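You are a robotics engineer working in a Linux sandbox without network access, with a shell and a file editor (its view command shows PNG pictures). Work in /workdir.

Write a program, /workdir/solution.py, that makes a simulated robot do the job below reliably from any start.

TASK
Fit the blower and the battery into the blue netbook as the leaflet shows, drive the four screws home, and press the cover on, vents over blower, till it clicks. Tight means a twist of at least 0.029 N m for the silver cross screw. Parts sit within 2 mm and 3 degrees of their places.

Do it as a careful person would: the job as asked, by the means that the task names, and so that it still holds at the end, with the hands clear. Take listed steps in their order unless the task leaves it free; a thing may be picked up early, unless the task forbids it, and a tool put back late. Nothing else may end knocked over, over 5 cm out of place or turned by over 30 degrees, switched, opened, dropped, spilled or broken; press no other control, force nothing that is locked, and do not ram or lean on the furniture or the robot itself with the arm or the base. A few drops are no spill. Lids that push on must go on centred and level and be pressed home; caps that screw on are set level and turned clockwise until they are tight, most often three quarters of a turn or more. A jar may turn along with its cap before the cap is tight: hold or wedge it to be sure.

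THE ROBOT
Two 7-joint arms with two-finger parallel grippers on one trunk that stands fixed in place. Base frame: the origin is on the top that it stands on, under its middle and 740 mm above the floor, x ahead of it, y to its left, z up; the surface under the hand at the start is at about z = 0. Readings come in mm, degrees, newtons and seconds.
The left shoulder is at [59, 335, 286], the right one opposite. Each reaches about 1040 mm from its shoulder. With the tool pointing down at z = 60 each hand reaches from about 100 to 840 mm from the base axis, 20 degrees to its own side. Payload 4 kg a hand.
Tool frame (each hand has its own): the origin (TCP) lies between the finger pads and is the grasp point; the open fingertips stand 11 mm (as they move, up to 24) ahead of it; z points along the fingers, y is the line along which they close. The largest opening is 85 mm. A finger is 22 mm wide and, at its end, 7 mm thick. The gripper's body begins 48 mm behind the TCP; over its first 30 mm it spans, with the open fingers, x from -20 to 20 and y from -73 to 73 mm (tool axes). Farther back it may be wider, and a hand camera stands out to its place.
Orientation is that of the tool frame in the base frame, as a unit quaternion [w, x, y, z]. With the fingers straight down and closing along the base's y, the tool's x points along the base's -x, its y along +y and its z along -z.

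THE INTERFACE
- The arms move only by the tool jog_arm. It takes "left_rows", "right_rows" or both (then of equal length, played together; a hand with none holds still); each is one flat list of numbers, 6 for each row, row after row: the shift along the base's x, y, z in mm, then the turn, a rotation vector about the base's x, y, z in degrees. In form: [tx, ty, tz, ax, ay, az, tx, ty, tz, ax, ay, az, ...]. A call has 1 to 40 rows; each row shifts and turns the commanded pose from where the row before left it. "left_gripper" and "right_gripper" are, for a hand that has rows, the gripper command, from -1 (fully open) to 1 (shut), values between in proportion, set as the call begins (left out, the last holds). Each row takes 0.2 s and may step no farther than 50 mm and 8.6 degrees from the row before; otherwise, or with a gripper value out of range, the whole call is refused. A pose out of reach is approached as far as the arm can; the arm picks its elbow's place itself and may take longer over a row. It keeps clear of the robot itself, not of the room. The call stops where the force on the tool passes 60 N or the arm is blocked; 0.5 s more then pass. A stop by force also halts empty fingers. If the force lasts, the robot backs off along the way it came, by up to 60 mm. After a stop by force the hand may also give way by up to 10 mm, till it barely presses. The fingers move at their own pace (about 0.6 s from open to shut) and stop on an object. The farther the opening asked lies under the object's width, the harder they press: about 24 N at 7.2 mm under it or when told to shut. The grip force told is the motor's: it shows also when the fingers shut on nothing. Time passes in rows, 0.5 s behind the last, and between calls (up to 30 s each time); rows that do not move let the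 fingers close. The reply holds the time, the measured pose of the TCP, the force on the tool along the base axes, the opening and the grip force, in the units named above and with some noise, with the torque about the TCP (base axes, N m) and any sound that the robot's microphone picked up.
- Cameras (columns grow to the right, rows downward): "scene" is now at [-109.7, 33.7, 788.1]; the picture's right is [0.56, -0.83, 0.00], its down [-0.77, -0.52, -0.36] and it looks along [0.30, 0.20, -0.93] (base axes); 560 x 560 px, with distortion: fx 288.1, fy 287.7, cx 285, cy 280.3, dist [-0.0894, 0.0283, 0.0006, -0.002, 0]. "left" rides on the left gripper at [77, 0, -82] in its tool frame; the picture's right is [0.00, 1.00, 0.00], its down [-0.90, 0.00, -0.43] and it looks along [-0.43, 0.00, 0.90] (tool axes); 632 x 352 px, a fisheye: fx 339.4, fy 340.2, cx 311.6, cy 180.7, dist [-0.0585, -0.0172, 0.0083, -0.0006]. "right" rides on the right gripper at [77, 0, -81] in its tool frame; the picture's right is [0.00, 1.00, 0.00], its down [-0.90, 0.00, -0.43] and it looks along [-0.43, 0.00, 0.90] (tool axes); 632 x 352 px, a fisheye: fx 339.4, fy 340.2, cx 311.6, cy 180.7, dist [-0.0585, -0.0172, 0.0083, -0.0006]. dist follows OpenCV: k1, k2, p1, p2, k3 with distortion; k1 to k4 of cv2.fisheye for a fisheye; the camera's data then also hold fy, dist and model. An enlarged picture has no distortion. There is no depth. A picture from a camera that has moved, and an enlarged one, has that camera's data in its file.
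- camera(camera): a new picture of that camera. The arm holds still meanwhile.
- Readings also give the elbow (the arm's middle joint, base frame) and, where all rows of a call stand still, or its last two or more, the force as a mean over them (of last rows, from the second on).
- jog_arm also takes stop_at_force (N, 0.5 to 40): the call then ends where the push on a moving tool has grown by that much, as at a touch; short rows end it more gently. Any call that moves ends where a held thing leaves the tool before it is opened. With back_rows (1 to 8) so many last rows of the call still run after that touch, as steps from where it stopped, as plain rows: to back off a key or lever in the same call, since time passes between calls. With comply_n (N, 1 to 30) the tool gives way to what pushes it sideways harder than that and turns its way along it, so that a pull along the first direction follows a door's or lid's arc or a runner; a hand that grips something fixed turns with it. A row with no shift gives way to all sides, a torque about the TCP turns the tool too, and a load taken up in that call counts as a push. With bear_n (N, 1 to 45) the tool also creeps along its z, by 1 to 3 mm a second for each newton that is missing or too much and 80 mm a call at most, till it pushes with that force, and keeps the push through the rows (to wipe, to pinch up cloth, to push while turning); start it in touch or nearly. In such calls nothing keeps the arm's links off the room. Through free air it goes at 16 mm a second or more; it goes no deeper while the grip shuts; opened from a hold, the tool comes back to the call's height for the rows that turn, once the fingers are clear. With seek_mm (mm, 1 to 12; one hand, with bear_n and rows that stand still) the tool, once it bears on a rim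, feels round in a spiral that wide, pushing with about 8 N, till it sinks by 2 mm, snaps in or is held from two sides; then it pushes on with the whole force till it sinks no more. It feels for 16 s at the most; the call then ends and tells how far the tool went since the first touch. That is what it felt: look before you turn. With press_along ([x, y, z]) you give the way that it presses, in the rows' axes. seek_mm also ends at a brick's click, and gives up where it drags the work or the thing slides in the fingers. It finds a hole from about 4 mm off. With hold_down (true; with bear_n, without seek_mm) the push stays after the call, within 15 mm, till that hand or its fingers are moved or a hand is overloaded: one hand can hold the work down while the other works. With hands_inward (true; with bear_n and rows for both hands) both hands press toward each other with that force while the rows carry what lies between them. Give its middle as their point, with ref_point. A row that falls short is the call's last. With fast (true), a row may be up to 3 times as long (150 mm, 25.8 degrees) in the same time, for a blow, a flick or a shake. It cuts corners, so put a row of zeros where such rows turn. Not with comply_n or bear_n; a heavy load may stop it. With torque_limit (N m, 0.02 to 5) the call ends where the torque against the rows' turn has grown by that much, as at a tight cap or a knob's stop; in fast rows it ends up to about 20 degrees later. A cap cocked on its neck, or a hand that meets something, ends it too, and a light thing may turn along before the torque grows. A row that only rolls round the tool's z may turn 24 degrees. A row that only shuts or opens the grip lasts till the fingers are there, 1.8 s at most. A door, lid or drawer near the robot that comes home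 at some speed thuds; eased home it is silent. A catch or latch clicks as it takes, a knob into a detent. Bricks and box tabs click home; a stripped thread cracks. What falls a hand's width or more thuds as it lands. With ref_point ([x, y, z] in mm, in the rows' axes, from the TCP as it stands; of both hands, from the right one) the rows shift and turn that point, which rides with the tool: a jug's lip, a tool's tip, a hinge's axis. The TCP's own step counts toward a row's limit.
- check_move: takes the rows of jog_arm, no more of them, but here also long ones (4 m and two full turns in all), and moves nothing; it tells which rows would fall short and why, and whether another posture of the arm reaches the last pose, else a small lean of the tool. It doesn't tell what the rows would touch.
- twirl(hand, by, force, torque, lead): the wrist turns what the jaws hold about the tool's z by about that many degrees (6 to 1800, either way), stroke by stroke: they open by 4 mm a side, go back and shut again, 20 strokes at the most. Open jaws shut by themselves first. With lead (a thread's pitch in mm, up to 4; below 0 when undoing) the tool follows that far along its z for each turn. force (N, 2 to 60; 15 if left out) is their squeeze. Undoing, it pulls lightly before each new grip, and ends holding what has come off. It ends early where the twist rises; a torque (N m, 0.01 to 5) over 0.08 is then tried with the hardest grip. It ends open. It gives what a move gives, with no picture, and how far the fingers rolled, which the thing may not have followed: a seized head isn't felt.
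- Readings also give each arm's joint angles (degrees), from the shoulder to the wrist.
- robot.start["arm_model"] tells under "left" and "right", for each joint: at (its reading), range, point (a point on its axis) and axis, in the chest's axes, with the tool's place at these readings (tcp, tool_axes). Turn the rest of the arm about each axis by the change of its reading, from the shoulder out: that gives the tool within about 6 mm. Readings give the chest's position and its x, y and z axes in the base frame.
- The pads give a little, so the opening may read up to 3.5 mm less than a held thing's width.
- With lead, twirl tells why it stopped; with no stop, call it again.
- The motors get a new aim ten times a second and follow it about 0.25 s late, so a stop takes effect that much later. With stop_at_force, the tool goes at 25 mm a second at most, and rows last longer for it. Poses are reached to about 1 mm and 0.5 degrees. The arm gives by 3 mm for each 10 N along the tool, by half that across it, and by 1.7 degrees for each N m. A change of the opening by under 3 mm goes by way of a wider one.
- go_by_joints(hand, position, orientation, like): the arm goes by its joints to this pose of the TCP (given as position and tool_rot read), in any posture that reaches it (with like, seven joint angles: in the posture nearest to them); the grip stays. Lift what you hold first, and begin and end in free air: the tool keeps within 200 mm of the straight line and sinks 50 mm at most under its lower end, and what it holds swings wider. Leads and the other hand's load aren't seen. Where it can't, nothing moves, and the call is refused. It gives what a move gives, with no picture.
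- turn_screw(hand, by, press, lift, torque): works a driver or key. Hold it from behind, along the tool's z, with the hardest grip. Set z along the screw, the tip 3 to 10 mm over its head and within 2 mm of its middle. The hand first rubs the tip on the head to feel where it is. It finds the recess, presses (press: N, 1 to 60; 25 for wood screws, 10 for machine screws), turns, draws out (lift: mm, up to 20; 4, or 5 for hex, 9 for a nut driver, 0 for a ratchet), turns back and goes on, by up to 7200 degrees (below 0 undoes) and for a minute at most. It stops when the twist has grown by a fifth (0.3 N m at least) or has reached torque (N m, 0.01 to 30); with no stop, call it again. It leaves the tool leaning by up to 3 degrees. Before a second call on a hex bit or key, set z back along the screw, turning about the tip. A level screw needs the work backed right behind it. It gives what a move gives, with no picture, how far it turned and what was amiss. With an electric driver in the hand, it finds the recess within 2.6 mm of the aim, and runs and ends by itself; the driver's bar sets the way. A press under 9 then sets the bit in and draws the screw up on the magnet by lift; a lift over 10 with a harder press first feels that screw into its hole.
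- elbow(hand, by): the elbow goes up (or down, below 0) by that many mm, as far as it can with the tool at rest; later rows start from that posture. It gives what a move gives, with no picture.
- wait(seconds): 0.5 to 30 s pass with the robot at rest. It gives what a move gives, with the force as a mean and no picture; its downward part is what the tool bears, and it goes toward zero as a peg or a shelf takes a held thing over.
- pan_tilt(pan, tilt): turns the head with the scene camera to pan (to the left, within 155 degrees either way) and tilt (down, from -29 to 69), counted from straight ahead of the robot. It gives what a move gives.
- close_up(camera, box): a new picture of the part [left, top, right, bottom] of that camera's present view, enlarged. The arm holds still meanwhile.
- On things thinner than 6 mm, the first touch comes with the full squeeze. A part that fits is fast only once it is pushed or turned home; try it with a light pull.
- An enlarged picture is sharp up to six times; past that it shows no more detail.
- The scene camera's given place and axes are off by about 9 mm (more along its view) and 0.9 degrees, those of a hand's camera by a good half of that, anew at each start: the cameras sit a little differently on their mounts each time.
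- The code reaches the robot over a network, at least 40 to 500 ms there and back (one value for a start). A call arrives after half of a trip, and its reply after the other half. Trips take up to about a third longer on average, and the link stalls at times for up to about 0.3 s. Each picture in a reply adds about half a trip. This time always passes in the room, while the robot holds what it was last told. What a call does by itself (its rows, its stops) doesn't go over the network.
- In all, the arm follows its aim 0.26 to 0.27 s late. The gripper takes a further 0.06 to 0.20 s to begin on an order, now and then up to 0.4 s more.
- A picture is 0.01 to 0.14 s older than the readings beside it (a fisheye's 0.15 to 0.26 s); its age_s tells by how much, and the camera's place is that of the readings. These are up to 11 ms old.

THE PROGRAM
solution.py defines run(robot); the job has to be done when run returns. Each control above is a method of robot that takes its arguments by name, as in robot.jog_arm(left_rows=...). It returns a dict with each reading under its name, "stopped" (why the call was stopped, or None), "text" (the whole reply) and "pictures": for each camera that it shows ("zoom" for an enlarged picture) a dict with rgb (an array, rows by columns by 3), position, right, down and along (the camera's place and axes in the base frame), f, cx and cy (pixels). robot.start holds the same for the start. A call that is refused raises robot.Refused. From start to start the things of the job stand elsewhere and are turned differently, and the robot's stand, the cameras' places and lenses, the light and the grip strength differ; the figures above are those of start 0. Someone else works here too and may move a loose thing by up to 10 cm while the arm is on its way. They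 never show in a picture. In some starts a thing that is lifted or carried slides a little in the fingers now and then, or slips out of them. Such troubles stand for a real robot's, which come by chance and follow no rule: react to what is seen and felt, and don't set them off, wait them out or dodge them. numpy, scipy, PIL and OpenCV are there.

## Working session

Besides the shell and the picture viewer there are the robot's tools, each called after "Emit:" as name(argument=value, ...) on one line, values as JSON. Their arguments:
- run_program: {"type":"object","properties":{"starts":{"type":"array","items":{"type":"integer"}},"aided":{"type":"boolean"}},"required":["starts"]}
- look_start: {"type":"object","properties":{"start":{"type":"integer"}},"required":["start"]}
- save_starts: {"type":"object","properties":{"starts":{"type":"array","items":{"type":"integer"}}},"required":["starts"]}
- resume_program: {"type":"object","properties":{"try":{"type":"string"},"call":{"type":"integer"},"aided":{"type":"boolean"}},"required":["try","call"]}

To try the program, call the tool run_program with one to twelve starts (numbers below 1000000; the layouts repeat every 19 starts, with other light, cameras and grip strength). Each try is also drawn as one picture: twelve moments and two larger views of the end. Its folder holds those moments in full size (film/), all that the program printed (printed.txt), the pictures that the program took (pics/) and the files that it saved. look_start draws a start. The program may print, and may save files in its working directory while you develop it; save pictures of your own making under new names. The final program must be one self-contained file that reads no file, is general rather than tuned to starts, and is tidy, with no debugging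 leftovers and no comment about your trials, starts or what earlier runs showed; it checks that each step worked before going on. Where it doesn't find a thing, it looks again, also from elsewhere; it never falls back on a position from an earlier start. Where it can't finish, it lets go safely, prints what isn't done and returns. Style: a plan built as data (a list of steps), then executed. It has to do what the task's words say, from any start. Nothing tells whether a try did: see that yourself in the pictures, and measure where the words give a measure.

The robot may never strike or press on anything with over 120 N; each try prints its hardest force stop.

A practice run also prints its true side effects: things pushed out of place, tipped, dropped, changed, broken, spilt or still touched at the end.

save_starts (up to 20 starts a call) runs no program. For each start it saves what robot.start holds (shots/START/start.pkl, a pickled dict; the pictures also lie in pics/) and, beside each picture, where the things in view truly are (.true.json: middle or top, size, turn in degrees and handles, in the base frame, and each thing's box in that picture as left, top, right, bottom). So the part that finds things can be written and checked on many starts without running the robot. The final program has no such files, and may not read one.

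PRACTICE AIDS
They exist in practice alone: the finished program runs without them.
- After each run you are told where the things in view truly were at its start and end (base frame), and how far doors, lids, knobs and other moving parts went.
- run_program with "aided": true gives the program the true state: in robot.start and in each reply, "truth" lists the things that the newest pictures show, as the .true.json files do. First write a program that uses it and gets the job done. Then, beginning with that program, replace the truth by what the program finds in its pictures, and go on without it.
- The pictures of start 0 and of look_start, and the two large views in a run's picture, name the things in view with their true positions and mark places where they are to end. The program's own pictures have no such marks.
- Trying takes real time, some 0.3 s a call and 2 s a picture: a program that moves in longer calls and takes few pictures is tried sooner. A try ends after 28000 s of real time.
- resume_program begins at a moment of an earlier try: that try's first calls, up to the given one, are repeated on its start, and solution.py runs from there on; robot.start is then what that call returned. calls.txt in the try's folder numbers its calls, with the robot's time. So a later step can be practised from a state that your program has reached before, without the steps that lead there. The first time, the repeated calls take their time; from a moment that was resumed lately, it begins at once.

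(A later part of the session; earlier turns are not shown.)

```bash
cd /workdir; cat src/i_fitting.py src/j_plan.py
```

```text
# ---------------------------------------------------------------- the steps of the job

SEATS = {"blower": flat(-85, 43.7, 10), "battery": flat(0, -50, 10), "cover": flat(0, 0, 19)}
FLOOR, TAB_TOP, BATTERY_TOP = 10.0, 18.2, 19.0
SCREW_SET, HEAD_SET, HEAD_HOME, RECESS = 15.0, 27.0, 22.0, 3.0
PRESS, TWIST = 6, 0.07
Driving = namedtuple("Driving", "stance stroke score")


class Fitter(Handler):
    """Does the steps. `heights` are those of the four screws' heads, `clicked` tells of the cover."""

    def __init__(self, robot):
        super().__init__(robot)
        self.heights, self.clicked = [HEAD_SET] * len(HOLES), False

    def track_netbook(self, view):
        """Refine the netbook's pose from a picture of a part of it. False if it isn't where it was."""
        for part in (self.blower, self.battery):
            if part.seat is not None:
                view.hide(part.blocks(part.pose)[0].corners())
        fit = measure(NETBOOK, [view], self.netbook.pose, 2, (0.7, 0.7, 0, 0, 0, 0.2))
        if fit.score > 0.6:
            self.note(self.netbook, fit.pose)
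        return fit.score > 0.6

    def bring(self, part):
        """Hold the part over its place, with both it and the netbook measured. Gives the place."""
        seat = SEATS[part.name]
        self.pick(part, self.netbook.pose @ seat)
        for _ in range(3):
            self.carry(self.netbook.pose @ seat)
            view = self.check_grip()
            if part is self.cover or self.track_netbook(view):
                return self.netbook.pose @ seat
            self.locate(self.netbook)
        raise Trouble(f"the netbook doesn't show under the {part.name}")

    def press(self, force):
        self.hand.jog([[0] * 6] * 5, bear_n=force)
        self.hand.nudge(self.hand.pose)

    def fit_part(self, part):
        """Put the blower or the battery into its bay."""
        if not self.ease_in(self.bring(part), 10, 3, 1.5, 0.7):
            raise Trouble(f"the {part.name} doesn't go into its bay")
        self.press(8)
        self.release()
        self.check_seated(part)

    def check_seated(self, part):
        if not self.track_netbook(self.locate(part)) and part is not self.cover:
            self.locate(self.netbook)
        seat = inverse(self.netbook.pose) @ part.pose
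        error = inverse(SEATS[part.name]) @ seat
        if length(error[:3, 3]) > 1.5 or length(turn_of(error)) > 2:
            raise Trouble(f"the {part.name} doesn't sit in its place")
        self.note(part, part.pose, seat)

    def hole(self, index, height):
        """Midway between the middle of a standoff and that of the battery's tab over it."""
        middle = (apply(self.netbook.pose, (*HOLES[index], 0)) + apply(self.battery.pose, (*TABS[index], 0))) / 2
        return flat(*middle[:2], height)

    def set_screw(self, index):
        """Stand a screw in its hole."""
        hand = self.pick_screw(self.hole(index, SCREW_SET))
        self.carry(self.hole(index, SCREW_SET))
        if not self.track_netbook(hand.look(apply(hand.pose, (0, 0, 40)), 110)):
            self.locate(self.netbook)
            self.carry(self.hole(index, SCREW_SET))
        head = apply(self.held_pose, (0, 0, SCREW.level))
        view = hand.look(head, 14, at_load=True)
        seen = screw_heads([view], head, 4, self.held_pose[2, 3])
        if seen and seen[0].ring > 0.6:
            self.shift_held((seen[0].pose - self.held_pose)[:3, 3])
        beside = flat(*3.7 * hand.pose[:2, 1]) @ self.hole(index, TAB_TOP)
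        self.shift_held((0, 0, -self.feel(beside, 5, 2, below=5)))
        hand.lift(2)
        if not self.ease_in(self.hole(index, SCREW_SET), 5.2, 2, 1.5, 0.8):
            raise Trouble("the screw doesn't find its hole")
        screw = self.held.thing
        self.release()
        view = self.view_of(screw, 14)
        seen = screw_heads([view], screw.middle, 5, SCREW_SET)
        if not seen or apart(seen[0].pose, self.hole(index, 0)) > 1.5:
            raise Trouble("the screw doesn't stand in its hole")
        self.forget(screw)

    def pick_screw(self, goal):
        for _ in range(10):
            if self.held:
                return self.hand
            if not self.screws:
                self.hunt_screws()
            if not self.screws:
                break
            if self.pick(min(self.screws, key=lambda screw: apart(screw.pose, goal)), goal):
                return self.hand
        raise Trouble("no loose screw is in sight")

    # -- driving

    def driving(self, hand, index, grip):
        """The stance at the start of each stroke, and its length. The driver leans a little where the arm needs that."""
        tip, best = self.hole(index, HEAD_HOME), Driving(None, 0, UNFIT / 2)
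        for cost, lean, stroke in sorted((4 * lean + 12 * (stroke < 180), lean, stroke)
                                         for lean in range(0, 9, 2) for stroke in (180, 90)):
            if best.score > 28 - cost:
                break
            options = itertools.product(range(0, 360, 30 if lean else 360), range(0, 360, 15))
            stance = hand.stance([tip @ flat(yaw=way) @ frame(turn=(lean, 0, 0)) @ flat(yaw=yaw) @ inverse(grip)
                                  for way, yaw in options], FLATS, cost, rise=20, stroke=stroke, spindle=grip)
            best = max(best, Driving(stance, stroke, stance.score), key=lambda driving: driving.score)
        return best

    def driver_askew(self):
        """Has the driver slid or swung so far in the fingers that it needs a new grip?"""
        grip = self.driver.holds[0].poses[0] @ self.held.grip
        return tilt_of(grip) > 6 or abs(grip[2, 3]) > 9

    def take_driver(self, index):
        """Have the driver, well gripped, in a hand that can drive this screw."""
        grip, home = inverse(self.driver.holds[0].poses[0]), self.driver.pose
        scores = {hand: self.driving(hand, index, grip).score + 12 * (self.held is not None and hand is self.hand)
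                  for hand in self.hands.values() if self.best_grasp(self.driver, home, home, [hand])}
        hand = max(scores, key=scores.get, default=None)
        if hand is None or scores[hand] < UNFIT / 4:
            raise Trouble("no hand can reach both the screwdriver and the screw")
        if self.held and (hand is not self.hand or self.driver_askew()
                          or self.driving(hand, index, self.held.grip).stance is None):
            self.stow_driver()
        if not self.held:
            self.pick(self.driver, home, [hand])
            self.driver_stowed = False

    def check_driver(self, reach=8):
        """Measure how the driver has swung in the fingers. Gives the picture, or None if the driver isn't there."""
        hand = self.hand
        view = hand.look(apply(self.held_pose, (0, 0, 12)), 21 + reach, at_load=True)
        fit = measure(DRIVER, [view], self.held_pose, reach, (0, 0.3, 0, 0.3, 4, 0), hand.pose @ flat(z=8))
        if fit.score < 0.5:
            return None
        self.hold(self.driver, inverse(hand.pose) @ fit.pose)
        return view

    def gauge_driver(self, index, axis):
        """Find the driver's tip: by a touch on the netbook's floor, and by a picture."""
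        hand = self.hand
        floor = flat(*apply(self.netbook.pose, (0.78 * HOLES[index][0], -5, FLOOR))) @ axis
        hand.lift(max(12, 44 - self.held_pose[2, 3]))
        self.hold_at(flat(z=34) @ floor, 2)
        self.check_driver()
        hand.touch(24, 2, step=2)
        hand.lift(3)
        self.shift_held((0, 0, -self.feel(floor, self.held_pose[2, 3] - FLOOR, 2, below=8)))
        hand.lift(32)
        if not self.check_driver():
            raise Trouble("the screwdriver doesn't show in the fingers")

    def aim_at_screw(self, head):
        """From one picture: how the driver sits in the fingers, and where the screw's head is now.

        None if the driver has slid.
        """
        before, view = self.held_pose, self.check_driver(3)
        if view is None or apart(before, self.held_pose) > 2.5:
            return None
        seen = screw_heads([view], head, 4, head[2] - SCREW.level)
        if not seen or seen[0].ring < 0.55:
            raise Trouble("the screw is not under the screwdriver")
        return np.r_[seen[0].pose[:2, 3], head[2]]

    def drive_screw(self, index):
        """Turn the screw in, stroke by stroke, till it is down and has stopped two strokes by its twist.

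        When a stroke ends at a height that doesn't fit, the driver may have slid and is gauged anew.
        """
        self.take_driver(index)
        hand = self.hand
        for _ in range(2):
            stance, stroke, _ = self.driving(hand, index, self.held.grip)
            if stance is None:
                raise Trouble("the screw can't be reached as the screwdriver is held")
            hand.approach(stance, 22)
            if self.track_netbook(hand.look(apply(hand.pose, (0, 0, 70)), 110)):
                break
            self.locate(self.netbook)
        axis = frame(turn=turn_of(stance.pose @ self.held.grip))
        head, stops, gauged = self.hole(index, self.heights[index])[:3, 3], 0, False
        for _ in range(4500 // stroke):
            fresh = not gauged
            if fresh:
                self.gauge_driver(index, axis)
            if self.driver_askew():
                raise Trouble("the screwdriver has slid in the fingers")
            hover = flat(*head) @ axis @ flat(z=13) @ inverse(self.held.grip)
            if abs(hand.posture[2]) > 30:
                hand.approach(Stance(hover, stance.posture, 0), 15)
            hand.settle(hover, 3)
            aim = self.aim_at_screw(head)
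            gauged = aim is not None
            if gauged:
                head = aim
                top, tight = self.stroke(flat(*head) @ axis, stroke)
                gauged = -1.2 < top - head[2] < 0.9
                if gauged or fresh:
                    self.heights[index] = head[2] = np.clip(top, HEAD_HOME, HEAD_SET)
                stops = stops + 1 if tight and gauged and top < HEAD_HOME + 1.2 else 0
            if stops == 2:
                return hand.lift(12)
            hand.roll((yaw_of(inverse(self.held_pose) @ axis) + 90) % 360 - 90, self.held_pose)
        raise Trouble("the screw doesn't get tight")

    def stroke(self, head, angle):
        """Set the bit on the head, turn it and lift it. Gives the head's height, and whether the twist rose."""
        hand = self.hand
        hand.settle(head @ flat(z=2.5) @ inverse(self.held.grip), 1)
        reply = hand.roll(-angle, self.held_pose, [[0] * 6] * 3, bear_n=PRESS, torque_limit=TWIST)
        top = self.held_pose[2, 3] + RECESS
        if top < HEAD_HOME + 1.2 or reply["stopped"]:
            self.draw_out()
        hand.nudge(flat(*(max(top, head[2, 3]) + 13 - self.held_pose[2, 3]) * head[:3, 2]) @ hand.pose)
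        return top, "torque" in (reply["stopped"] or "")

    def draw_out(self):
        """Take the twist off the bit and lift it out of the head, so that the netbook doesn't come along."""
        up = [*self.held_pose[:3, 2], 0, 0, 0]
        for back in (2, 2, -2, 4):
            self.hand.roll(back, self.held_pose, [up])
            if not self.hand.jog([up] * 7, stop_at_force=4)["stopped"]:
                return

    def stow_driver(self):
        if not self.held:
            return
        view = self.locate(self.foot)
        goal = flat(*self.foot.pose[:2, 3], self.driver.base)
        self.carry(goal)
        self.check_driver()
        if not self.ease_in(goal, 38, 3, 5, 1.2):
            raise Trouble("the screwdriver doesn't go into its foot")
        self.driver_yaw = yaw_of(self.held_pose)
        self.release()
        self.driver_stowed = True

    def fit_cover(self):
        if not self.clicked:
            if not self.held:
                self.locate(self.netbook)
            place = self.bring(self.cover)
            self.link.heard = ""
            if self.ease_in(place, 12, 3, 3.5, 1):
                for force in (8, 14, 22):
                    if not self.clicked:
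                        self.press(force)
                        self.clicked = "snap" in self.link.heard
            if not self.clicked:
                self.hand.lift(self.cover.rise)
                self.locate(self.netbook)
                raise Trouble("the cover doesn't click")
        if self.held:
            self.release()
        self.check_seated(self.cover)

    # -- when a step has gone wrong

    def recover(self):
        """Take stock of what the hand holds and raise it clear."""
        hand = self.hand
        if self.held and not len(hand.load):
            thing, pose = self.held.thing, self.held_pose
            self.held = None
            self.note(thing, flat(*pose[:2, 3], 0, yaw_of(pose)))
        if hand and hand.pose[2, 3] < 160:
            if not self.held:
                hand.fingers(min(hand.opening + 9, 85))
            hand.lift(35)

    def give_up(self):
        """Put down what is held, and take the hands away."""
        if self.held and self.held.thing is self.driver:
            with contextlib.suppress(Trouble):
                self.stow_driver()
        if self.held and len(self.hand.load):
            thing, grip = self.held
            self.set_down(self.free_place(thing, lambda place: self.placing(self.hand, thing, inverse(grip), 50, place).score > 0))
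        self.park()

# ---------------------------------------------------------------- the plan

Step = namedtuple("Step", "words action arguments")
ATTEMPTS = 5


def make_plan(fitter):
    return [Step("look at the table", fitter.look_round, ()),
            Step("fit the blower", fitter.fit_part, (fitter.blower,)),
            Step("fit the battery", fitter.fit_part, (fitter.battery,)),
            *[Step(f"stand a screw in hole {index + 1}", fitter.set_screw, (index,)) for index in range(4)],
            *[Step(f"drive the screw in hole {index + 1} home", fitter.drive_screw, (index,)) for index in range(4)],
            Step("put the screwdriver back", fitter.stow_driver, ()),
            Step("press the cover on", fitter.fit_cover, ()),
            Step("take the hands away", fitter.park, ())]


def attempt(fitter, step):
    """Do a step, trying again after trouble. Gives the last trouble, or None if the step is done."""
    last = None
    for _ in range(ATTEMPTS):
        try:
            step.action(*step.arguments)
            return None
        except Trouble as trouble:
            last = trouble
            with contextlib.suppress(Trouble):
                fitter.recover()
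    return last


def run(robot):
    fitter = Fitter(robot)
    plan = make_plan(fitter)
    for index, step in enumerate(plan):
        trouble = attempt(fitter, step)
        if trouble:
            with contextlib.suppress(Trouble):
                fitter.give_up()
            print(f"Stopped because {trouble}. Not done: " + "; ".join(step.words for step in plan[index:]) + ".")
            return
    print("All steps are done.")
```

```bash
cd /workdir; cat dev/hooks.py dev/r.py dev/v.py dev/off.py dev/s4.py dev/s5.py
```

```text
# ======== development hooks ========
import pickle as _pk, time as _time, traceback as _tb, os as _os, sys as _sys
LOG=[]; TAG=['']; TRUTH=[None]; CALLS=[]; WALL={}; FIT=[None]
_T0=_time.time()
_look=Camera.look
def _logged(self,point,radius,at_load=False):
    v=_look(self,point,radius,at_load)
    if v is not None:
        d=dict(rgb=cv2.imencode('.png',v.rgb.astype(np.uint8))[1].tobytes(),f=v.f,centre=v.centre,carrier=v.carrier,aim=v.aim,mount=v.mount.copy(),
               clear=cv2.imencode('.png',v.clear)[1].tobytes(),cam=self.name,t=self.link.now['t'],point=np.array(point,float),radius=radius,
               tag=TAG[0]+':'+'<'.join(_sys._getframe(i).f_code.co_name for i in (2,3,4)),truth=TRUTH[0],call=len(CALLS))
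        if self.name!='scene':
            d.update(tool=self.pose,opening=self.opening)
            if FIT[0] and FIT[0].held: d['held']=(FIT[0].held.thing.name,FIT[0].held.grip)
        LOG.append(d); v.index=len(LOG)-1
    return v
Camera.look=_logged
_call=Link.call; _SEEN={}
def _called(self,control,**a):
    t=_time.time()
    try: r=_call(self,control,**a)
    except Stuck as e:
        say('   !! REFUSED',control,str(e)[-70:],*([a['hand'],'from',np.round(self.now[a['hand']+'_joint angles']).tolist(),'to',np.round(a['like']).tolist(),np.round(a['position']).tolist()] if control=='go_by_joints' else [])); raise
    w=WALL.setdefault(control,[0,0]); w[0]+=1; w[1]+=_time.time()-t
    if r.get('truth'):
        TRUTH[0]=r['truth']
        for t in r['truth']:
            seen=_SEEN.setdefault(t['name'],[]); c=np.array(t['centre'])
            if not any(length(c-o)<3 and abs(t.get('tilt',0)-tl)<8 for o,tl in seen):
                if len(CALLS)>45 and not (FIT[0].held and FIT[0].held.thing.name.split()[0] in t['name'] and length(FIT[0].held_pose[:2,3]-c[:2])<25): say('   TRUE',t['name'],t['centre'],t['yaw'],t.get('tilt'),'(first)' if not seen else '')
                seen.append((c,t.get('tilt',0)))
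    CALLS.append((control,{k:np.array(v) if isinstance(v,np.ndarray) else v for k,v in a.items()},{k:v for k,v in r.items() if k not in('pictures','truth','arm_model')},TAG[0]))
    for l in r['text'].splitlines():
        if any(k in l for k in('heard','leant','left the tool','blocked')): say('   !!',control,l[:150])
    return r
Link.call=_called
_OUT=open('trace.txt','w',buffering=1)
def say(*a): print(f'[{len(CALLS)} p{len(LOG)} t{CALLS and FIT[0].link.now["t"] or 0:.0f}]',*a,file=_OUT)
def show(T): return np.round(np.r_[T[:3,3],yaw_of(T),tilt_of(T)],1).tolist()
def brief(x):
    if isinstance(x,Fit): return f'Fit({show(x.pose)} {x.score:.2f} {x.shown:.2f})'
    if isinstance(x,Sighting): return f'Head({show(x.pose)[:3]} {x.ring:.2f} {x.cross:.2f})'
    if isinstance(x,Grasp): return f'Grasp({x.hand.side} {show(x.hold@inverse(DOWN))} {x.posture.round().tolist()} {x.score:.0f})'
    if isinstance(x,Driving): return f'Driving({brief(x.stance)} {x.stroke})'
    if isinstance(x,Stance) and x.posture is None: return 'Stance(None)'
    if isinstance(x,Stance): return f'Stance({show(x.pose@inverse(DOWN))} {None if x.posture is None else x.posture.round().tolist()} {x.score:.0f})'
    if isinstance(x,(Thing,)): return x.name
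    if isinstance(x,Hand): return x.side
    if isinstance(x,View): return f'p{x.index}'
    if isinstance(x,Model): return [k for k,v in globals().items() if v is x][0]
    if isinstance(x,np.ndarray): return str(show(x)) if x.shape==(4,4) else str(np.round(x,1).tolist())
    if isinstance(x,(list,tuple)): return '['+' '.join(brief(y) for y in x[:6])+']'
    if isinstance(x,(float,np.floating)): return f'{x:.2f}'
    return str(x)
_depth=[0]
def watch(owner,name,args=9,inner=False):
    f=owner[name] if isinstance(owner,dict) else getattr(owner,name)
    def g(*a,**k):
        quiet=_depth[0]>0; _depth[0]+=not inner
        try: r=f(*a,**k)
        finally: _depth[0]-=not inner
        b=a if isinstance(owner,dict) else a[1:]
        if not quiet: say(' ',name,*[brief(x) for x in b[:args]],'->',brief(r))
        return r
    if isinstance(owner,dict): owner[name]=g
    else: setattr(owner,name,g)
for _n,_k in (('search',2),('fit_lying',2),('measure',2),('screw_heads',2),('specks',0)): watch(globals(),_n,_k)
for _n,_k in (('best_grasp',1),('driving',2),('free_place',1)): watch(Fitter,_n,_k)
for _n,_k in (('feel',2),('take',1),('hold',2),('use',1)): watch(Fitter,_n,_k,True)
_jog=Hand.jog
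def _jogged(self,rows,**o):
    r=_jog(self,rows,**o)
    if 'bear_n' in o or self.side+'_gripper' in o or (o.get('stop_at_force')==4 and r['stopped']):
        h=FIT[0].held
        say('  jog',{k:v for k,v in o.items() if k!='ref_point'},show(FIT[0].held_pose if h else self.pose),'j3,7',self.posture[[2,6]].round().tolist(),'open',self.opening,r[self.side+'_contact_force'],r[self.side+'_torque'],(r['stopped'] or '')[:60])
    return r
Hand.jog=_jogged
_cmd=Hand.command
def _cmded(self,control,**a):
    r=_cmd(self,control,**a)
    if control=='turn_screw':
        h=FIT[0].held; say('  turn',a['by'],'->',r.get('turned'),r['stopped'],show(FIT[0].held_pose),self.posture.round().tolist(),'open',self.opening)
    return r
Hand.command=_cmded
def snapshot(f):
    return dict(call=len(CALLS),start={k:v for k,v in _START[0].items() if k!='truth'},room={k:[tuple(b) if isinstance(b,Box) else dict(taken=np.packbits(b.taken),tall=np.packbits(b.tall),shape=b.taken.shape) for b in v] for k,v in f.room.items()},
        mounts={k:c.mount.copy() for k,c in {**f.hands,'scene':f.head}.items()},cal={k:h.calibrated for k,h in f.hands.items()},
        things={k:(t.pose,t.seat) for k,t in f.things.items()},screws=[(s.name,s.pose) for s in f.screws],hand=f.hand and f.hand.side,
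        held=f.held and (f.held.thing.name,f.held.grip),plain={k:v for k,v in f.__dict__.items() if isinstance(v,(bool,int,float,set))} | dict(heights=list(f.heights)))
_START=[None]
def _unbox(b):
    if not isinstance(b,dict): return Box(*b)
    t=Terrain.__new__(Terrain); un=lambda a:np.unpackbits(a)[:np.prod(b['shape'])].reshape(b['shape'])>0
    t.chart=Chart([],Terrain.LOW,Terrain.HIGH,0,Terrain.SCALE); t.tall=un(b['tall']); t.mark(un(b['taken'])); return t
def restore(robot,S):
    now=robot.start; robot.start=S['start']; f=Fitter(robot); f.link.now=now
    f.room.clear(); f.room.update({k:[_unbox(b) for b in v] for k,v in S['room'].items()})
    for k,c in {**f.hands,'scene':f.head}.items(): c.mount[:]=S['mounts'][k]
    for k,h in f.hands.items(): h.calibrated=S['cal'][k]
    for k,t in f.things.items(): t.pose,t.seat=S['things'][k]
    for n,p in S['screws']: s=new_screw(0); s.name=n; s.pose=p; f.screws.append(s)
    f.numbers=itertools.count(50); f.hand=f.hands.get(S['hand']); f.__dict__.update(S['plain'])
    if S['held']: f.hold(f.things[S['held'][0]],S['held'][1])
    return f
STATES={}
_make_plan=make_plan; _run=run; _Fitter=Fitter
RESUME=None; ONLY=None
def make_plan(f):
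    FIT[0]=f
    def wrap(i,step):
        def action(*a):
            TAG[0]=str(i); STATES.setdefault(i,snapshot(f)); say('STEP',i,step.words)
            try: return step.action(*a)
            except Exception as e:
                say('TROUBLE',repr(e),'at',' < '.join(x.name for x in _tb.extract_tb(e.__traceback__)[::-1] if x.name not in('g','action'))); raise
        return step._replace(action=action)
    return [wrap(i,s) for i,s in enumerate(_make_plan(f)) if ONLY is None or i in ONLY]
def run(robot):
    global Fitter
    TRUTH[0]=robot.start.get('truth'); _START[0]=robot.start
    if RESUME:
        S=_pk.load(open(f'/workdir/runs/{RESUME[0]}/states.pkl','rb'))[RESUME[1]]; _START[0]=S['start']; f=restore(robot,S); Fitter=lambda robot: f
    try: _run(robot)
    except Exception as e:
        say('CRASH',_tb.format_exc()); print('CRASH',repr(e)[:100])
    finally:
        say('END wall',round(_time.time()-_T0),'cpu',round(_time.process_time()),{k:(n,round(t)) for k,(n,t) in WALL.items()})
        _pk.dump((LOG,CALLS),open('log.pkl','wb')); _pk.dump(STATES,open('states.pkl','wb'))
def _run(robot):
    f=Fitter(robot); FIT[0]=f; TAG[0]='x'
    rng=np.random.default_rng(int(abs(robot.start['right_position'][0]*10+robot.start['left_position'][1]*1000)))
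    f.look_round()
    try: f.fit_part(f.battery)
    except Trouble as e: say('TROUBLE',e); f.recover()
    def truths(word): return [t for t in TRUTH[0] if t['name']==word]
    seen=[]
    def drop(thing,place,height,word):
        h=f.hand; f.carry(place); f.hold_at(flat(z=height)@place@frame(turn=(*rng.normal(size=2)*4,0)),2)
        at=f.held_pose; h.fingers(h.opening+12); f.held=None; h.lift(40)
        if thing in f.screws: f.screws.remove(thing)
        h.face(at[:3,3]*(1,1,0),380); h.look(at[:3,3]*(1,1,0),260)
        T=[t for t in truths(word) if all(length(np.subtract(t['centre'][:2],s))>3 for s in seen+[s.pose[:2,3] for s in f.screws])]
        if not T: say('DROP',word,'not seen'); return
        t=min(T,key=lambda t:length(t['centre'][:2]-at[:2,3])); c=np.array(t['centre']); seen.append(c[:2])
        say('DROP',word,'from',show(at),'netbook uv',apply(inverse(f.netbook.pose),at[:3,3]).round()[:2],'->',apply(inverse(f.netbook.pose),c).round(),'moved',round(length(c[:2]-at[:2,3])),'tilt',t['tilt'])
        TAG[0]='drop'
        if thing is f.driver:
            h.face(c,170); h.look(c,90); h.face(c,260,30); h.look(c,90)
        else:
            h.face(c,170); h.look(c,21); p=c+(*rng.uniform(-30,30,2),0); h.face(p,170); h.look(p,45)
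        TAG[0]='x'
    for k in range(4):
        try:
            if k<2: place=f.netbook.pose@flat(rng.uniform(-110,110),rng.uniform(-65,0),19)
            else: place=f.netbook.pose@flat(rng.uniform(-100,100),-140 if k==2 else -100,0); place=f.free_place(f.screws[0],lambda p:True) if f.screws else place
            f.pick_screw(place); drop(f.held.thing,place,(25,50,25,70)[k],'silver cross screw')
        except Exception as e: say('TROUBLE',repr(e)); f.held=None; f.hand.fingers(30); f.recover()
    try:
        f.take_driver(1)
        place=f.netbook.pose@flat(rng.uniform(-110,110),rng.uniform(-65,0),19) if rng.random()<0.6 else flat(*f.foot.pose[:2,3],0)@flat(-60,30)
        drop(f.driver,place,rng.uniform(25,60),'green cross screwdriver')
    except Exception as e: say('TROUBLE',repr(e))
import sys,pickle,glob,numpy as np,cv2,time
from PIL import Image,ImageDraw
for f in sorted(glob.glob('/workdir/src/[a-y]_*.py')): exec(compile(open(f).read(),f,'exec'))
np.set_printoptions(precision=2,suppress=True,linewidth=170)
def qpose(p,q):
    T=np.eye(4); T[:3,:3]=Rotation.from_quat([q[1],q[2],q[3],q[0]]).as_matrix(); T[:3,3]=p; return T
MOUNT={'left':np.zeros(6),'right':np.zeros(6),'scene':np.zeros(6)}
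def oldview(p):
    if p['cam']=='scene':
        c=np.eye(4); c[:3,3]=p['position']; return View(p,c,MOUNT['scene'])
    T=qpose(p['tcp'],p['quat']); v=View(p,T@flat(77.2,0,-81.4),MOUNT[p['cam']]); v.tool=T; return v
def load(r): return pickle.load(open(f'/workdir/runs/{r}_start3/log.pkl','rb'))
def overlay(view,model,pose,size=None,reach=0.8,text=''):
    im=(255*(view.rgb/255)**0.7); im[view.clear==0]*=(1,0.6,0.6); k=2
    I=Image.fromarray(im.astype(np.uint8)).resize((im.shape[1]*k,)*2,Image.BICUBIC); d=ImageDraw.Draw(I)
    if model is not None:
      m=match_edges(model,pose,view,reach)
      for u,f,o in zip(view.pixels(apply(pose,m.points)),m.found,m.offsets):
        x,y=(u+0.5)*k; d.ellipse([x-2,y-2,x+2,y+2],fill=(0,255,0) if f and abs(o)<1 else (255,0,0))
    if size: I=I.resize((size,size),Image.LANCZOS)
    ImageDraw.Draw(I).text((3,3),text,fill=(255,255,0))
    return I
def sheet(ims,n,path='/tmp/a.png'):
    w,h=ims[0].size; W=Image.new('RGB',(w*n,h*((len(ims)+n-1)//n)))
    for k,I in enumerate(ims): W.paste(I,((k%n)*w,(k//n)*h))
    W.save(path)
def show(T): return np.r_[T[:3,3],yaw_of(T),tilt_of(T)]
class Lazy:
    def __init__(s,L,mounts): s.L,s.mounts=L,mounts
    def __len__(s): return len(s.L)
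    def __getitem__(s,i):
        if isinstance(i,slice): return [s[k] for k in range(len(s.L))[i]]
        d=s.L[i]; v=View.__new__(View); v.__dict__.update(d); v.index=i
        v.rgb=cv2.imdecode(np.frombuffer(d['rgb'],np.uint8),1).astype(np.float32); v.clear=cv2.imdecode(np.frombuffer(d['clear'],np.uint8),0)
        if s.mounts is not None: v.mount=s.mounts[d['cam']]
        return v
def loadlog(run,mounts=None):
    L,C=pickle.load(open(glob.glob(f'/workdir/runs/{run}')[0]+'/log.pkl','rb')); return Lazy(L,mounts),C
def truth_of(V,name):
    T=[]
    for v in V:
        for t in v.truth or []:
            if t['name']==name and not any(np.linalg.norm(np.subtract(t['centre'],u['centre']))<3 for u in T): T.append(t)
    return T
from v import *
import types
def _unbox(b):
    if not isinstance(b,dict): return Box(*b)
    t=Terrain.__new__(Terrain); un=lambda a:np.unpackbits(a)[:np.prod(b['shape'])].reshape(b['shape'])>0
    t.chart=Chart([],Terrain.LOW,Terrain.HIGH,0,Terrain.SCALE); t.tall=un(b['tall']); t.mark(un(b['taken'])); return t
class Rob:
    Refused=RuntimeError
def offline(run,step):
    S=pickle.load(open(f'/workdir/runs/{run}/states.pkl','rb'))[step]
    L,C=pickle.load(open(f'/workdir/runs/{run}/log.pkl','rb'))
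    r=Rob(); r.start=S['start']; f=Fitter(r)
    f.link.now=[c[2] for c in C[:S['call']] if 'left_position' in c[2]][-1] if S['call'] else S['start']
    f.room.clear(); f.room.update({k:[_unbox(b) for b in v] for k,v in S['room'].items()})
    for k,c in {**f.hands,'scene':f.head}.items(): c.mount[:]=S['mounts'][k]
    for k,h in f.hands.items(): h.calibrated=S['cal'][k]
    for k,t in f.things.items(): t.pose,t.seat=S['things'][k]
    for n,p in S['screws']: s=new_screw(0); s.name=n; s.pose=p; f.screws.append(s)
    f.hand=f.hands.get(S['hand']); f.__dict__.update(S['plain'])
    if S['held']: f.hold(f.things[S['held'][0]],S['held'][1])
    return f
def why(f,hand,pose,opening,touching):
    q,sp=hand.linkage.solve(pose,0); room=dict(f.room); out={}
    for k,v in room.items():
        f.room.clear(); f.room[k]=v; out[k]=round(float(hand.clearance(q,opening,touching=touching,alone=True)[0]))
    f.room.clear(); base=hand.clearance(q,opening,alone=True)[0]; f.room.update(room)
    return q[0].round(),sp.round(),round(base),{k:v for k,v in out.items() if v<min(8,base-1)}
from v import *
import v as M
M.DEBUG=DEBUG=[]
def test(run,i,base):
    V,C=loadlog(run); v=V[i]; DEBUG.clear(); t=time.time()
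    lying_screws(v,v.point,min(v.radius,45),base)
    print(run[4:],i,round(v.radius),f'{time.time()-t:.1f}s',*[f'| s{f.score:.2f} p{p:.2f} d{a:.2f} h{b:.2f} b{c:.2f}' for f,p,a,b,c in DEBUG[:3] if p>0.27])
for run,i,b in (('038_start101',51,18),('038_start102',57,10),('038_start103',54,10),('038_start3',58,18)): test(run,i,b)
for run in ('038_start105','038_start106','038_start104','038_start108'):
    V,C=loadlog(run)
    for i,d in enumerate(V.L):
        if 'look<view_of<set_screw' in d['tag'].replace('look<view_of<set_screw','look<view_of<set_screw') or 'view_of<set_screw' in d['tag']: test(run,i,18)
from v import *
ims=[];dr=[]
for run in sorted(glob.glob('/workdir/runs/044_*')):
    run=run.split('/')[-1]; V,C=loadlog(run)
    for i,d in enumerate(V.L):
        if d['tag'].startswith('drop') and d['radius']==21:
            t=min([t for t in d['truth'] if t['name']=='silver cross screw'],key=lambda t:length(np.array(t['centre'][:2])-d['point'][:2]))
            if t['tilt']>100 or 50<t['tilt']<70: ims.append(overlay(V[i],None,None,520,text=f'{run} {i} {t["tilt"]}').crop((130,130,390,390)))
        if d['tag'].startswith('drop') and d['radius']==90 and not V.L[i-1]['tag'].startswith('drop'): dr.append(overlay(V[i],None,None,390,text=f'{run} {i}'))
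W=Image.new('RGB',(1560,260+780))
for k,I in enumerate(ims[:6]): W.paste(I,(260*k,0))
for k,I in enumerate(dr[:8]): W.paste(I,(390*(k%4),260+390*(k//4)))
W.save('/tmp/a.png')
```

```bash
cd /workdir/runs; ls | tail -60 | tr '\n' ' '; echo; for r in 038_start101 038_start102 038_start103 038_start3 038_start104; do echo == $r; grep -n -B6 -A3 "left the tool" $r/trace.txt | cut -c1-170 | head -24; done
```

```text
028_start37 028_start50 029_start0 029_start4 029_start7 030_start0 031_start0 032_start0 033_start0 034_start0 035_start101 035_start102 035_start103 035_start104 035_start105 035_start106 035_start108 035_start110 035_start111 035_start116 035_start118 035_start3 036_start101 036_start102 036_start103 036_start104 036_start105 036_start106 036_start108 036_start110 036_start111 036_start116 036_start118 036_start3 037_start111 038_start101 038_start102 038_start103 038_start104 038_start105 038_start106 038_start108 038_start110 038_start111 038_start116 038_start118 038_start3 039_start116 040_start116 041_start116 042_start105 043_start105 044_start104 044_start105 044_start106 044_start108 044_start110 044_start111 044_start116 044_start118 
== 038_start101
84-[152 p40 t329]   jog {'right_gripper': -0.5492957746478873} [185.4, 238.2, 155.2, 89.8, 169.8] j3,7 [-0.0, 15.0] open 66.3 [0.2, -0.1, 0.9] [-0.02, -0.01, 0.01] 
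85-[155 p41 t333]   fit_lying BATTERY [p39 p40] -> Fit([184.3, 300.1, 8.4, -89.8, 0.0] 0.77 0.95)
86-[155 p41 t333]   measure BATTERY [p40] -> Fit([184.3, 300.1, 8.4, -89.8, 0.0] 0.74 0.74)
87-[160 p41 t341]   jog {'right_gripper': 1.0} [184.8, 293.7, 37.7, 90.1, 159.8] j3,7 [-1.0, 23.0] open 52.2 [-0.7, -2.7, 8.5] [0.08, 0.11, -0.01] 
88-[160 p41 t341]   hold battery [-4.1, -0.4, 29.7, 179.9, 159.8] -> None
89-[161 p41 t342]   take battery -> True
90:[162 p41 t343]    !! go_by_joints stopped (right hand): the held thing left the tool; the commanded pose is now the measured one
91-[162 p41 t343] TROUBLE Slipped('the held thing slipped out of the fingers') at command < _cmded < hop < travel < approach < carry < bring < fit_part
92-[163 p41 t344]   jog {'right_gripper': 0.7863849765258216} [185.2, 293.4, 68.2, 90.2, 159.7] j3,7 [-1.0, 22.0] open 9.9 [0.2, -1.1, -0.4] [0.0, 0.01, 0.0] 
93-[164 p41 t346] STEP 2 fit the battery
--
124-[204 p49 t420]   screw_heads [p48] [64.7, 217.6, 0.0] -> [Head([64.6, 217.8, 0.0] 0.71 0.05)]
125-[207 p49 t425]   jog {'right_gripper': 1.0} [65.0, 218.2, 32.6, -135.2, 159.9] j3,7 [-0.0, 94.0] open 7.2 [0.9, -0.4, 0.3] [0.01, 0.0, 0.03] 
126-[207 p49 t425]   hold screw 1 [11.8, -0.0, 30.4, -133.4, 159.9] -> None
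127-[208 p49 t426]   take screw 1 -> True
128-[215 p50 t447]   measure NETBOOK [p49] -> Fit([233.0, 299.2, 0.0, -90.1, 0.0] 0.88 0.12)
129-[216 p51 t447]   screw_heads [p50] [172.7, 407.2, 52.3] -> []
130:[218 p51 t450]    !! jog_arm stopped in row 2 (right hand): the held thing left the tool; the commanded pose is now the measured one
131-[218 p51 t450] TROUBLE Slipped('the held thing slipped out of the fingers') at command < _cmded < jog < _jogged < touch < feel < set_screw
132-[219 p51 t452]   jog {'right_gripper': 0.784037558685446} [170.1, 404.3, 55.3, -45.4, 160.0] j3,7 [1.0, -111.0] open 9.9 [0.6, 0.4, -0.7] [0.02, -0.04, 0.03] 
133-[220 p51 t453] STEP 3 stand a screw in hole 1
== 038_start102
== 038_start103
37-[86 p33 t158]   measure BLOWER [p32] -> Fit([318.6, -76.0, 0.4, -85.7, 0.7] 0.91 0.94)
38-[89 p33 t163]   jog {'left_gripper': 1.0} [335.7, -74.3, 24.0, 4.5, 179.4] j3,7 [1.0, -58.0] open 49.5 [0.8, -0.7, -0.7] [0.03, 0.0, -0.02] 
39-[89 p33 t163]   hold blower [-17.2, 0.2, 23.6, 90.2, 179.9] -> None
40-[90 p33 t164]   take blower -> True
41-[92 p33 t172]    TRUE netbook blower [414.0, 316.0, 5.0] -93.0 3 
42-[93 p33 t172]    !! go_by_joints heard: thud
43:[93 p33 t172]    !! go_by_joints stopped (left hand): the held thing left the tool; the commanded pose is now the measured one
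44-[93 p33 t172] TROUBLE Slipped('the held thing slipped out of the fingers') at command < _cmded < hop < travel < approach < carry < bring < fit_part
45-[93 p33 t172] STEP 1 fit the blower
46-[93 p33 t172]   best_grasp blower -> Grasp(left [0.0, 20.5, 25.2, -90.0, 8.0] [-9.0, 35.0, 0.0, 127.0, 3.0, 26.0, 6.0] 13)
--
56-[108 p37 t199]   fit_lying BLOWER [p35 p36] -> Fit([413.4, 315.8, 2.0, -93.2, 2.2] 0.95 0.95)
57-[108 p37 t199]   measure BLOWER [p36] -> Fit([413.4, 315.8, 2.0, -93.2, 2.2] 0.92 0.95)
58-[111 p37 t205]   jog {'left_gripper': 1.0} [429.3, 315.0, 26.8, 176.8, 174.2] j3,7 [-20.0, 140.0] open 49.3 [0.0, 0.5, 1.0] [-0.01, -0.01, -0.01] 
59-[111 p37 t205]   hold blower [18.4, -0.1, 23.0, -90.0, 171.9] -> None
60-[112 p37 t206]   take blower -> True
61-[113 p37 t210]    TRUE netbook blower [357.0, 358.0, 23.0] -91.0 13 
62:[114 p37 t210]    !! go_by_joints stopped (left hand): the held thing left the tool; the commanded pose is now the measured one
63-[114 p37 t210] TROUBLE Slipped('the held thing slipped out of the fingers') at command < _cmded < hop < travel < approach < carry < bring < fit_part
64-[115 p37 t211]   jog {'left_gripper': 0.784037558685446} [345.2, 384.5, 79.3, 179.8, 172.1] j3,7 [-49.0, 131.0] open 9.8 [-1.5, -0.3, -0.9] [0.02, 0.04, 0.02] 
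65-[116 p37 t213] STEP 1 fit the blower
== 038_start3
32-[72 p28 t131]    TRUE netbook blower [314.0, -371.0, 7.0] 18.0 8 
33-[73 p28 t131]   jog {'right_gripper': 1.0} [310.7, -360.7, 27.2, 108.8, 164.1] j3,7 [-6.0, 152.0] open 49.8 [0.7, 0.6, 2.9] [-0.01, -0.12, 0.0] 
34-[73 p28 t131]   hold blower [-18.4, 0.5, 23.1, 90.1, 164.1] -> None
35-[74 p28 t132]   take blower -> True
36-[75 p28 t139]    TRUE netbook blower [358.0, -321.0, 4.0] 11.0 0 
37-[76 p28 t139]    !! go_by_joints heard: thud
38:[76 p28 t139]    !! go_by_joints stopped (right hand): the held thing left the tool; the commanded pose is now the measured one
39-[76 p28 t139] TROUBLE Slipped('the held thing slipped out of the fingers') at command < _cmded < hop < travel < approach < carry < bring < fit_part
40-[76 p28 t139] STEP 1 fit the blower
41-[76 p28 t139]   best_grasp blower -> Grasp(right [0.0, 23.4, 26.1, -90.0, 16.0] [23.0, 38.0, 0.0, 121.0, 24.0, 33.0, 31.0] -16)
== 038_start104
```

```bash
cd /workdir/runs; for r in 038_* ; do echo == $r $(grep -c "left the tool" $r/trace.txt) $(tail -1 $r/trace.txt | cut -c1-200); grep TROUBLE $r/trace.txt | cut -c1-140 | head -3; done; grep -h DROP 044_*/trace.txt | cut -c1-170
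```

```text
== 038_start101 2 [512 p67 t888] END wall 1064 cpu 73 {'go_by_joints': (298, 494), 'pan_tilt': (1, 1), 'camera': (1, 1), 'close_up': (67, 113), 'wait': (38, 33), 'jog_arm': (107, 289)}
[146 p39 t320] TROUBLE Trouble("the battery doesn't sit in its place") at check_seated < fit_part
[162 p41 t343] TROUBLE Slipped('the held thing slipped out of the fingers') at command < _cmded < hop < travel < approach < carry < bring < 
[218 p51 t450] TROUBLE Slipped('the held thing slipped out of the fingers') at command < _cmded < jog < _jogged < touch < feel < set_screw
== 038_start102 0 [748 p296 t1122] END wall 1940 cpu 93 {'go_by_joints': (290, 789), 'pan_tilt': (1, 1), 'camera': (1, 1), 'close_up': (296, 846), 'wait': (125, 100), 'jog_arm': (35, 64)}
[243 p56 t445] TROUBLE Slipped('the held thing slipped out of the fingers') at command < _cmded < hop < travel < approach < carry < set_scre
[438 p150 t699] TROUBLE Trouble('no loose screw is in sight') at pick_screw < set_screw
[561 p214 t853] TROUBLE Trouble('no loose screw is in sight') at pick_screw < set_screw
== 038_start103 2 [933 p387 t1263] END wall 2106 cpu 94 {'go_by_joints': (361, 820), 'pan_tilt': (1, 1), 'camera': (1, 1), 'close_up': (387, 941), 'wait': (141, 139), 'jog_arm': (42, 70)}
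[93 p33 t172] TROUBLE Slipped('the held thing slipped out of the fingers') at command < _cmded < hop < travel < approach < carry < bring < f
[114 p37 t210] TROUBLE Slipped('the held thing slipped out of the fingers') at command < _cmded < hop < travel < approach < carry < bring < 
[228 p53 t415] TROUBLE Slipped('the held thing slipped out of the fingers') at command < _cmded < hop < travel < approach < carry < set_scre
== 038_start104 0 [928 p163 t1740] END wall 2666 cpu 76 {'go_by_joints': (406, 626), 'pan_tilt': (1, 0), 'camera': (1, 1), 'close_up': (163, 414), 'wait': (128, 128), 'jog_arm': (229, 1386)}
[435 p90 t785] TROUBLE Trouble('the screwdriver has slid in the fingers') at aim_at_screw < drive_screw
[640 p123 t1236] TROUBLE Trouble("the screw doesn't get tight") at drive_screw
[728 p139 t1396] TROUBLE Trouble('the screwdriver has slid in the fingers') at aim_at_screw < drive_screw
== 038_start105 0 [779 p147 t1402] END wall 2465 cpu 56 {'go_by_joints': (316, 609), 'pan_tilt': (1, 1), 'camera': (1, 1), 'close_up': (147, 416), 'wait': (113, 134), 'jog_arm': (201, 1210)}
== 038_start106 0 [901 p146 t1562] END wall 2555 cpu 82 {'go_by_joints': (407, 648), 'pan_tilt': (1, 1), 'camera': (1, 1), 'close_up': (146, 504), 'wait': (114, 148), 'jog_arm': (232, 1115)}
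[769 p132 t1335] TROUBLE Trouble("the screwdriver doesn't go into its foot") at stow_driver
[832 p134 t1409] TROUBLE Trouble("the screwdriver doesn't go into its foot") at stow_driver
== 038_start108 0 [816 p149 t1521] END wall 2447 cpu 69 {'go_by_joints': (353, 615), 'pan_tilt': (1, 1), 'camera': (1, 1), 'close_up': (149, 405), 'wait': (116, 185), 'jog_arm': (196, 1112)}
[718 p130 t1344] TROUBLE Stuck('go_by_joints was refused: it found no way there; nothing moved') at call < _called < command < _cmded < hop 
[734 p134 t1372] TROUBLE Stuck('go_by_joints was refused: it found no way there; nothing moved') at call < _called < command < _cmded < hop 
[750 p138 t1400] TROUBLE Stuck('go_by_joints was refused: it found no way there; nothing moved') at call < _called < command < _cmded < hop 
== 038_start110 0 [676 p126 t1304] END wall 2180 cpu 62 {'go_by_joints': (308, 573), 'pan_tilt': (1, 2), 'camera': (1, 1), 'close_up': (126, 346), 'wait': (94, 104), 'jog_arm': (146, 1042)}
[557 p101 t1120] TROUBLE Trouble('the screwdriver has slid in the fingers') at aim_at_screw < drive_screw
[584 p106 t1159] TROUBLE Trouble('the screwdriver has slid in the fingers') at aim_at_screw < drive_screw
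[616 p113 t1205] TROUBLE Trouble('the screwdriver has slid in the fingers') at aim_at_screw < drive_screw
== 038_start111 0 [161 p40 t384] END wall 407 cpu 49 {'go_by_joints': (84, 188), 'pan_tilt': (1, 1), 'camera': (1, 1), 'close_up': (40, 71), 'wait': (19, 16), 'jog_arm': (16, 30)}
[149 p40 t354] TROUBLE Stuck('go_by_joints was refused: it found no way there; nothing moved') at call < _called < command < _cmded < hop < 
[150 p40 t356] TROUBLE Stuck('go_by_joints was refused: it found no way there; nothing moved') at call < _called < command < _cmded < hop < 
[151 p40 t358] TROUBLE Stuck('go_by_joints was refused: it found no way there; nothing moved') at call < _called < command < _cmded < hop < 
== 038_start116 0 [140 p36 t263] END wall 329 cpu 38 {'go_by_joints': (69, 134), 'pan_tilt': (1, 2), 'camera': (1, 1), 'close_up': (36, 54), 'wait': (16, 13), 'jog_arm': (17, 30)}
[131 p36 t238] TROUBLE Stuck('go_by_joints was refused: it found no way there; nothing moved') at call < _called < command < _cmded < hop < 
[131 p36 t238] TROUBLE Stuck('go_by_joints was refused: it found no way there; nothing moved') at call < _called < command < _cmded < hop < 
[131 p36 t238] TROUBLE Stuck('go_by_joints was refused: it found no way there; nothing moved') at call < _called < command < _cmded < hop < 
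== 038_start118 0 [426 p41 t557] END wall 636 cpu 39 {'go_by_joints': (268, 283), 'pan_tilt': (1, 1), 'camera': (1, 2), 'close_up': (41, 77), 'wait': (20, 16), 'jog_arm': (95, 155)}
[175 p37 t268] TROUBLE Trouble("the blower doesn't go into its bay") at fit_part
[233 p38 t332] TROUBLE Trouble("the blower doesn't go into its bay") at fit_part
[293 p39 t398] TROUBLE Trouble("the blower doesn't go into its bay") at fit_part
== 038_start3 1 [877 p346 t1196] END wall 2050 cpu 88 {'go_by_joints': (353, 870), 'pan_tilt': (1, 1), 'camera': (1, 1), 'close_up': (346, 845), 'wait': (129, 92), 'jog_arm': (47, 91)}
[76 p28 t139] TROUBLE Slipped('the held thing slipped out of the fingers') at command < _cmded < hop < travel < approach < carry < bring < f
[235 p57 t426] TROUBLE Slipped('the held thing slipped out of the fingers') at command < _cmded < jog < _jogged < touch < feel < set_screw
[429 p126 t670] TROUBLE Trouble('no loose screw is in sight') at pick_screw < set_screw
[124 p39 t231] DROP silver cross screw from [277.8, -37.4, 69.5, -90.2, 2.0] netbook uv [37. -7.] -> [39. -8. 16.] moved 2 tilt 0
[148 p44 t269] DROP silver cross screw from [300.2, -279.3, 25.1, 29.8, 5.4] netbook uv [279.  16.] -> [280.  16.   6.] moved 1 tilt 0
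[262 p87 t436] DROP silver cross screw from [280.0, -360.3, 70.2, -90.3, 9.6] netbook uv [360.  -4.] -> [360.  10.   3.] moved 14 tilt 75
[290 p92 t485] DROP green cross screwdriver from [243.7, -107.6, 78.8, -90.0, 3.5] netbook uv [108. -41.] -> [188. -46.  20.] moved 81 tilt 96
[121 p33 t210] DROP silver cross screw from [239.5, 240.3, 43.9, -90.7, 8.8] netbook uv [-40. -45.] -> [-53. -86.  13.] moved 42 tilt 75
[148 p38 t246] DROP silver cross screw from [247.0, 218.1, 68.7, -89.9, 3.0] netbook uv [-18. -38.] -> [-87.  -3.  16.] moved 77 tilt 180
[179 p43 t294] DROP silver cross screw from [139.7, -120.0, 24.6, -90.0, 3.2] netbook uv [ 320. -145.] -> [ 320. -146.    6.] moved 1 tilt 0
[212 p52 t345] DROP silver cross screw from [184.7, 209.2, 69.8, 30.1, 10.5] netbook uv [  -9. -100.] -> [ -4. -99.   5.] moved 5 tilt 74
[243 p57 t388] DROP green cross screwdriver from [233.2, 113.5, 45.4, -90.1, 5.9] netbook uv [ 87. -52.] -> [106.   6.  23.] moved 61 tilt 90
[102 p33 t177] DROP silver cross screw from [185.9, 167.3, 43.6, -90.2, 4.2] netbook uv [ 33. -49.] -> [ 33. -47.  22.] moved 1 tilt 75
[131 p38 t228] DROP silver cross screw from [218.7, 270.8, 69.4, -90.3, 8.1] netbook uv [-71. -16.] -> [-108.  -19.   13.] moved 37 tilt 75
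[155 p43 t259] DROP silver cross screw from [300.0, -180.5, 25.3, -0.0, 0.0] netbook uv [380.  67.] -> [380.  67.   6.] moved 1 tilt 0
[179 p48 t289] DROP silver cross screw from [260.2, -199.8, 70.3, -0.1, 1.9] netbook uv [400.  27.] -> [400.  27.   6.] moved 0 tilt 0
[210 p53 t332] DROP green cross screwdriver from [179.1, 145.1, 62.4, -14.9, 1.0] netbook uv [ 55. -55.] -> [-14. -52.  30.] moved 69 tilt 90
[121 p39 t207] DROP silver cross screw from [230.6, 12.5, 44.3, -149.9, 0.2] netbook uv [-62.  -4.] -> [-65.  -2.  16.] moved 3 tilt 0
[152 p44 t257] DROP silver cross screw from [178.1, -125.3, 69.2, -14.6, 3.3] netbook uv [ 75. -57.] -> [ 21. -49.  22.] moved 55 tilt 75
[183 p49 t300] DROP silver cross screw from [400.2, -399.9, 24.5, -45.1, 4.6] netbook uv [351. 164.] -> [354. 176.   6.] moved 12 tilt 180
[331 p105 t506] DROP green cross screwdriver from [210.4, 9.3, 65.2, -89.8, 4.8] netbook uv [-59. -24.] -> [-147. -225.   11.] moved 219 tilt 90
[157 p46 t320] DROP silver cross screw from [223.5, 440.5, 44.9, -104.9, 6.7] netbook uv [  9. -11.] -> [-3. -7. 16.] moved 13 tilt 180
[188 p51 t373] DROP silver cross screw from [208.9, 470.9, 69.2, 134.9, 4.3] netbook uv [-21. -26.] -> [-20. -26.  26.] moved 1 tilt 0
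[218 p56 t420] DROP silver cross screw from [99.3, 120.2, 25.1, -0.5, 6.3] netbook uv [ 330. -135.] -> [ 325. -137.    3.] moved 5 tilt 75
[470 p157 t758] DROP green cross screwdriver from [319.9, 160.2, 57.3, 0.0, 1.9] netbook uv [290.  86.] -> [344. 102.  11.] moved 57 tilt 90
[95 p31 t211] DROP silver cross screw from [205.6, 333.0, 69.0, -89.9, 8.1] netbook uv [ 17. -29.] -> [ -1. -70.  13.] moved 44 tilt 75
[123 p36 t264] DROP silver cross screw from [280.4, -40.6, 24.8, 0.5, 8.9] netbook uv [390.  45.] -> [391.  37.   3.] moved 7 tilt 75
[147 p41 t311] DROP silver cross screw from [100.4, -120.1, 70.1, 0.0, 3.7] netbook uv [ 470. -135.] -> [ 470. -136.    6.] moved 0 tilt 0
[118 p39 t213] DROP silver cross screw from [221.2, 147.0, 43.5, -90.3, 9.3] netbook uv [103. -13.] -> [116.   3.  14.] moved 20 tilt 57
[145 p44 t252] DROP silver cross screw from [211.9, 295.5, 69.1, -119.8, 5.5] netbook uv [-46. -22.] -> [-71.  44.  13.] moved 71 tilt 75
[171 p49 t294] DROP silver cross screw from [39.7, 99.6, 25.1, -134.8, 2.3] netbook uv [ 151. -194.] -> [ 148. -196.    3.] moved 3 tilt 75
[402 p136 t638] DROP green cross screwdriver from [272.1, -59.3, 53.5, 0.3, 6.8] netbook uv [309.  37.] -> [285.   1.  10.] moved 43 tilt 87
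[110 p31 t214] DROP silver cross screw from [175.9, 431.1, 68.4, -74.9, 3.5] netbook uv [-81. -59.] -> [-94. -50.  16.] moved 16 tilt 180
[135 p36 t248] DROP silver cross screw from [240.5, 39.7, 24.4, 0.0, 0.0] netbook uv [310.   6.] -> [313.  13.   3.] moved 8 tilt 74
[269 p84 t465] DROP silver cross screw from [240.3, -200.4, 71.0, 44.9, 1.0] netbook uv [550.   2.] -> [549.   2.   6.] moved 1 tilt 0
[296 p89 t508] DROP green cross screwdriver from [204.3, 251.2, 72.0, -89.5, 5.0] netbook uv [ 99. -31.] -> [  84. -125.   11.] moved 95 tilt 90
```

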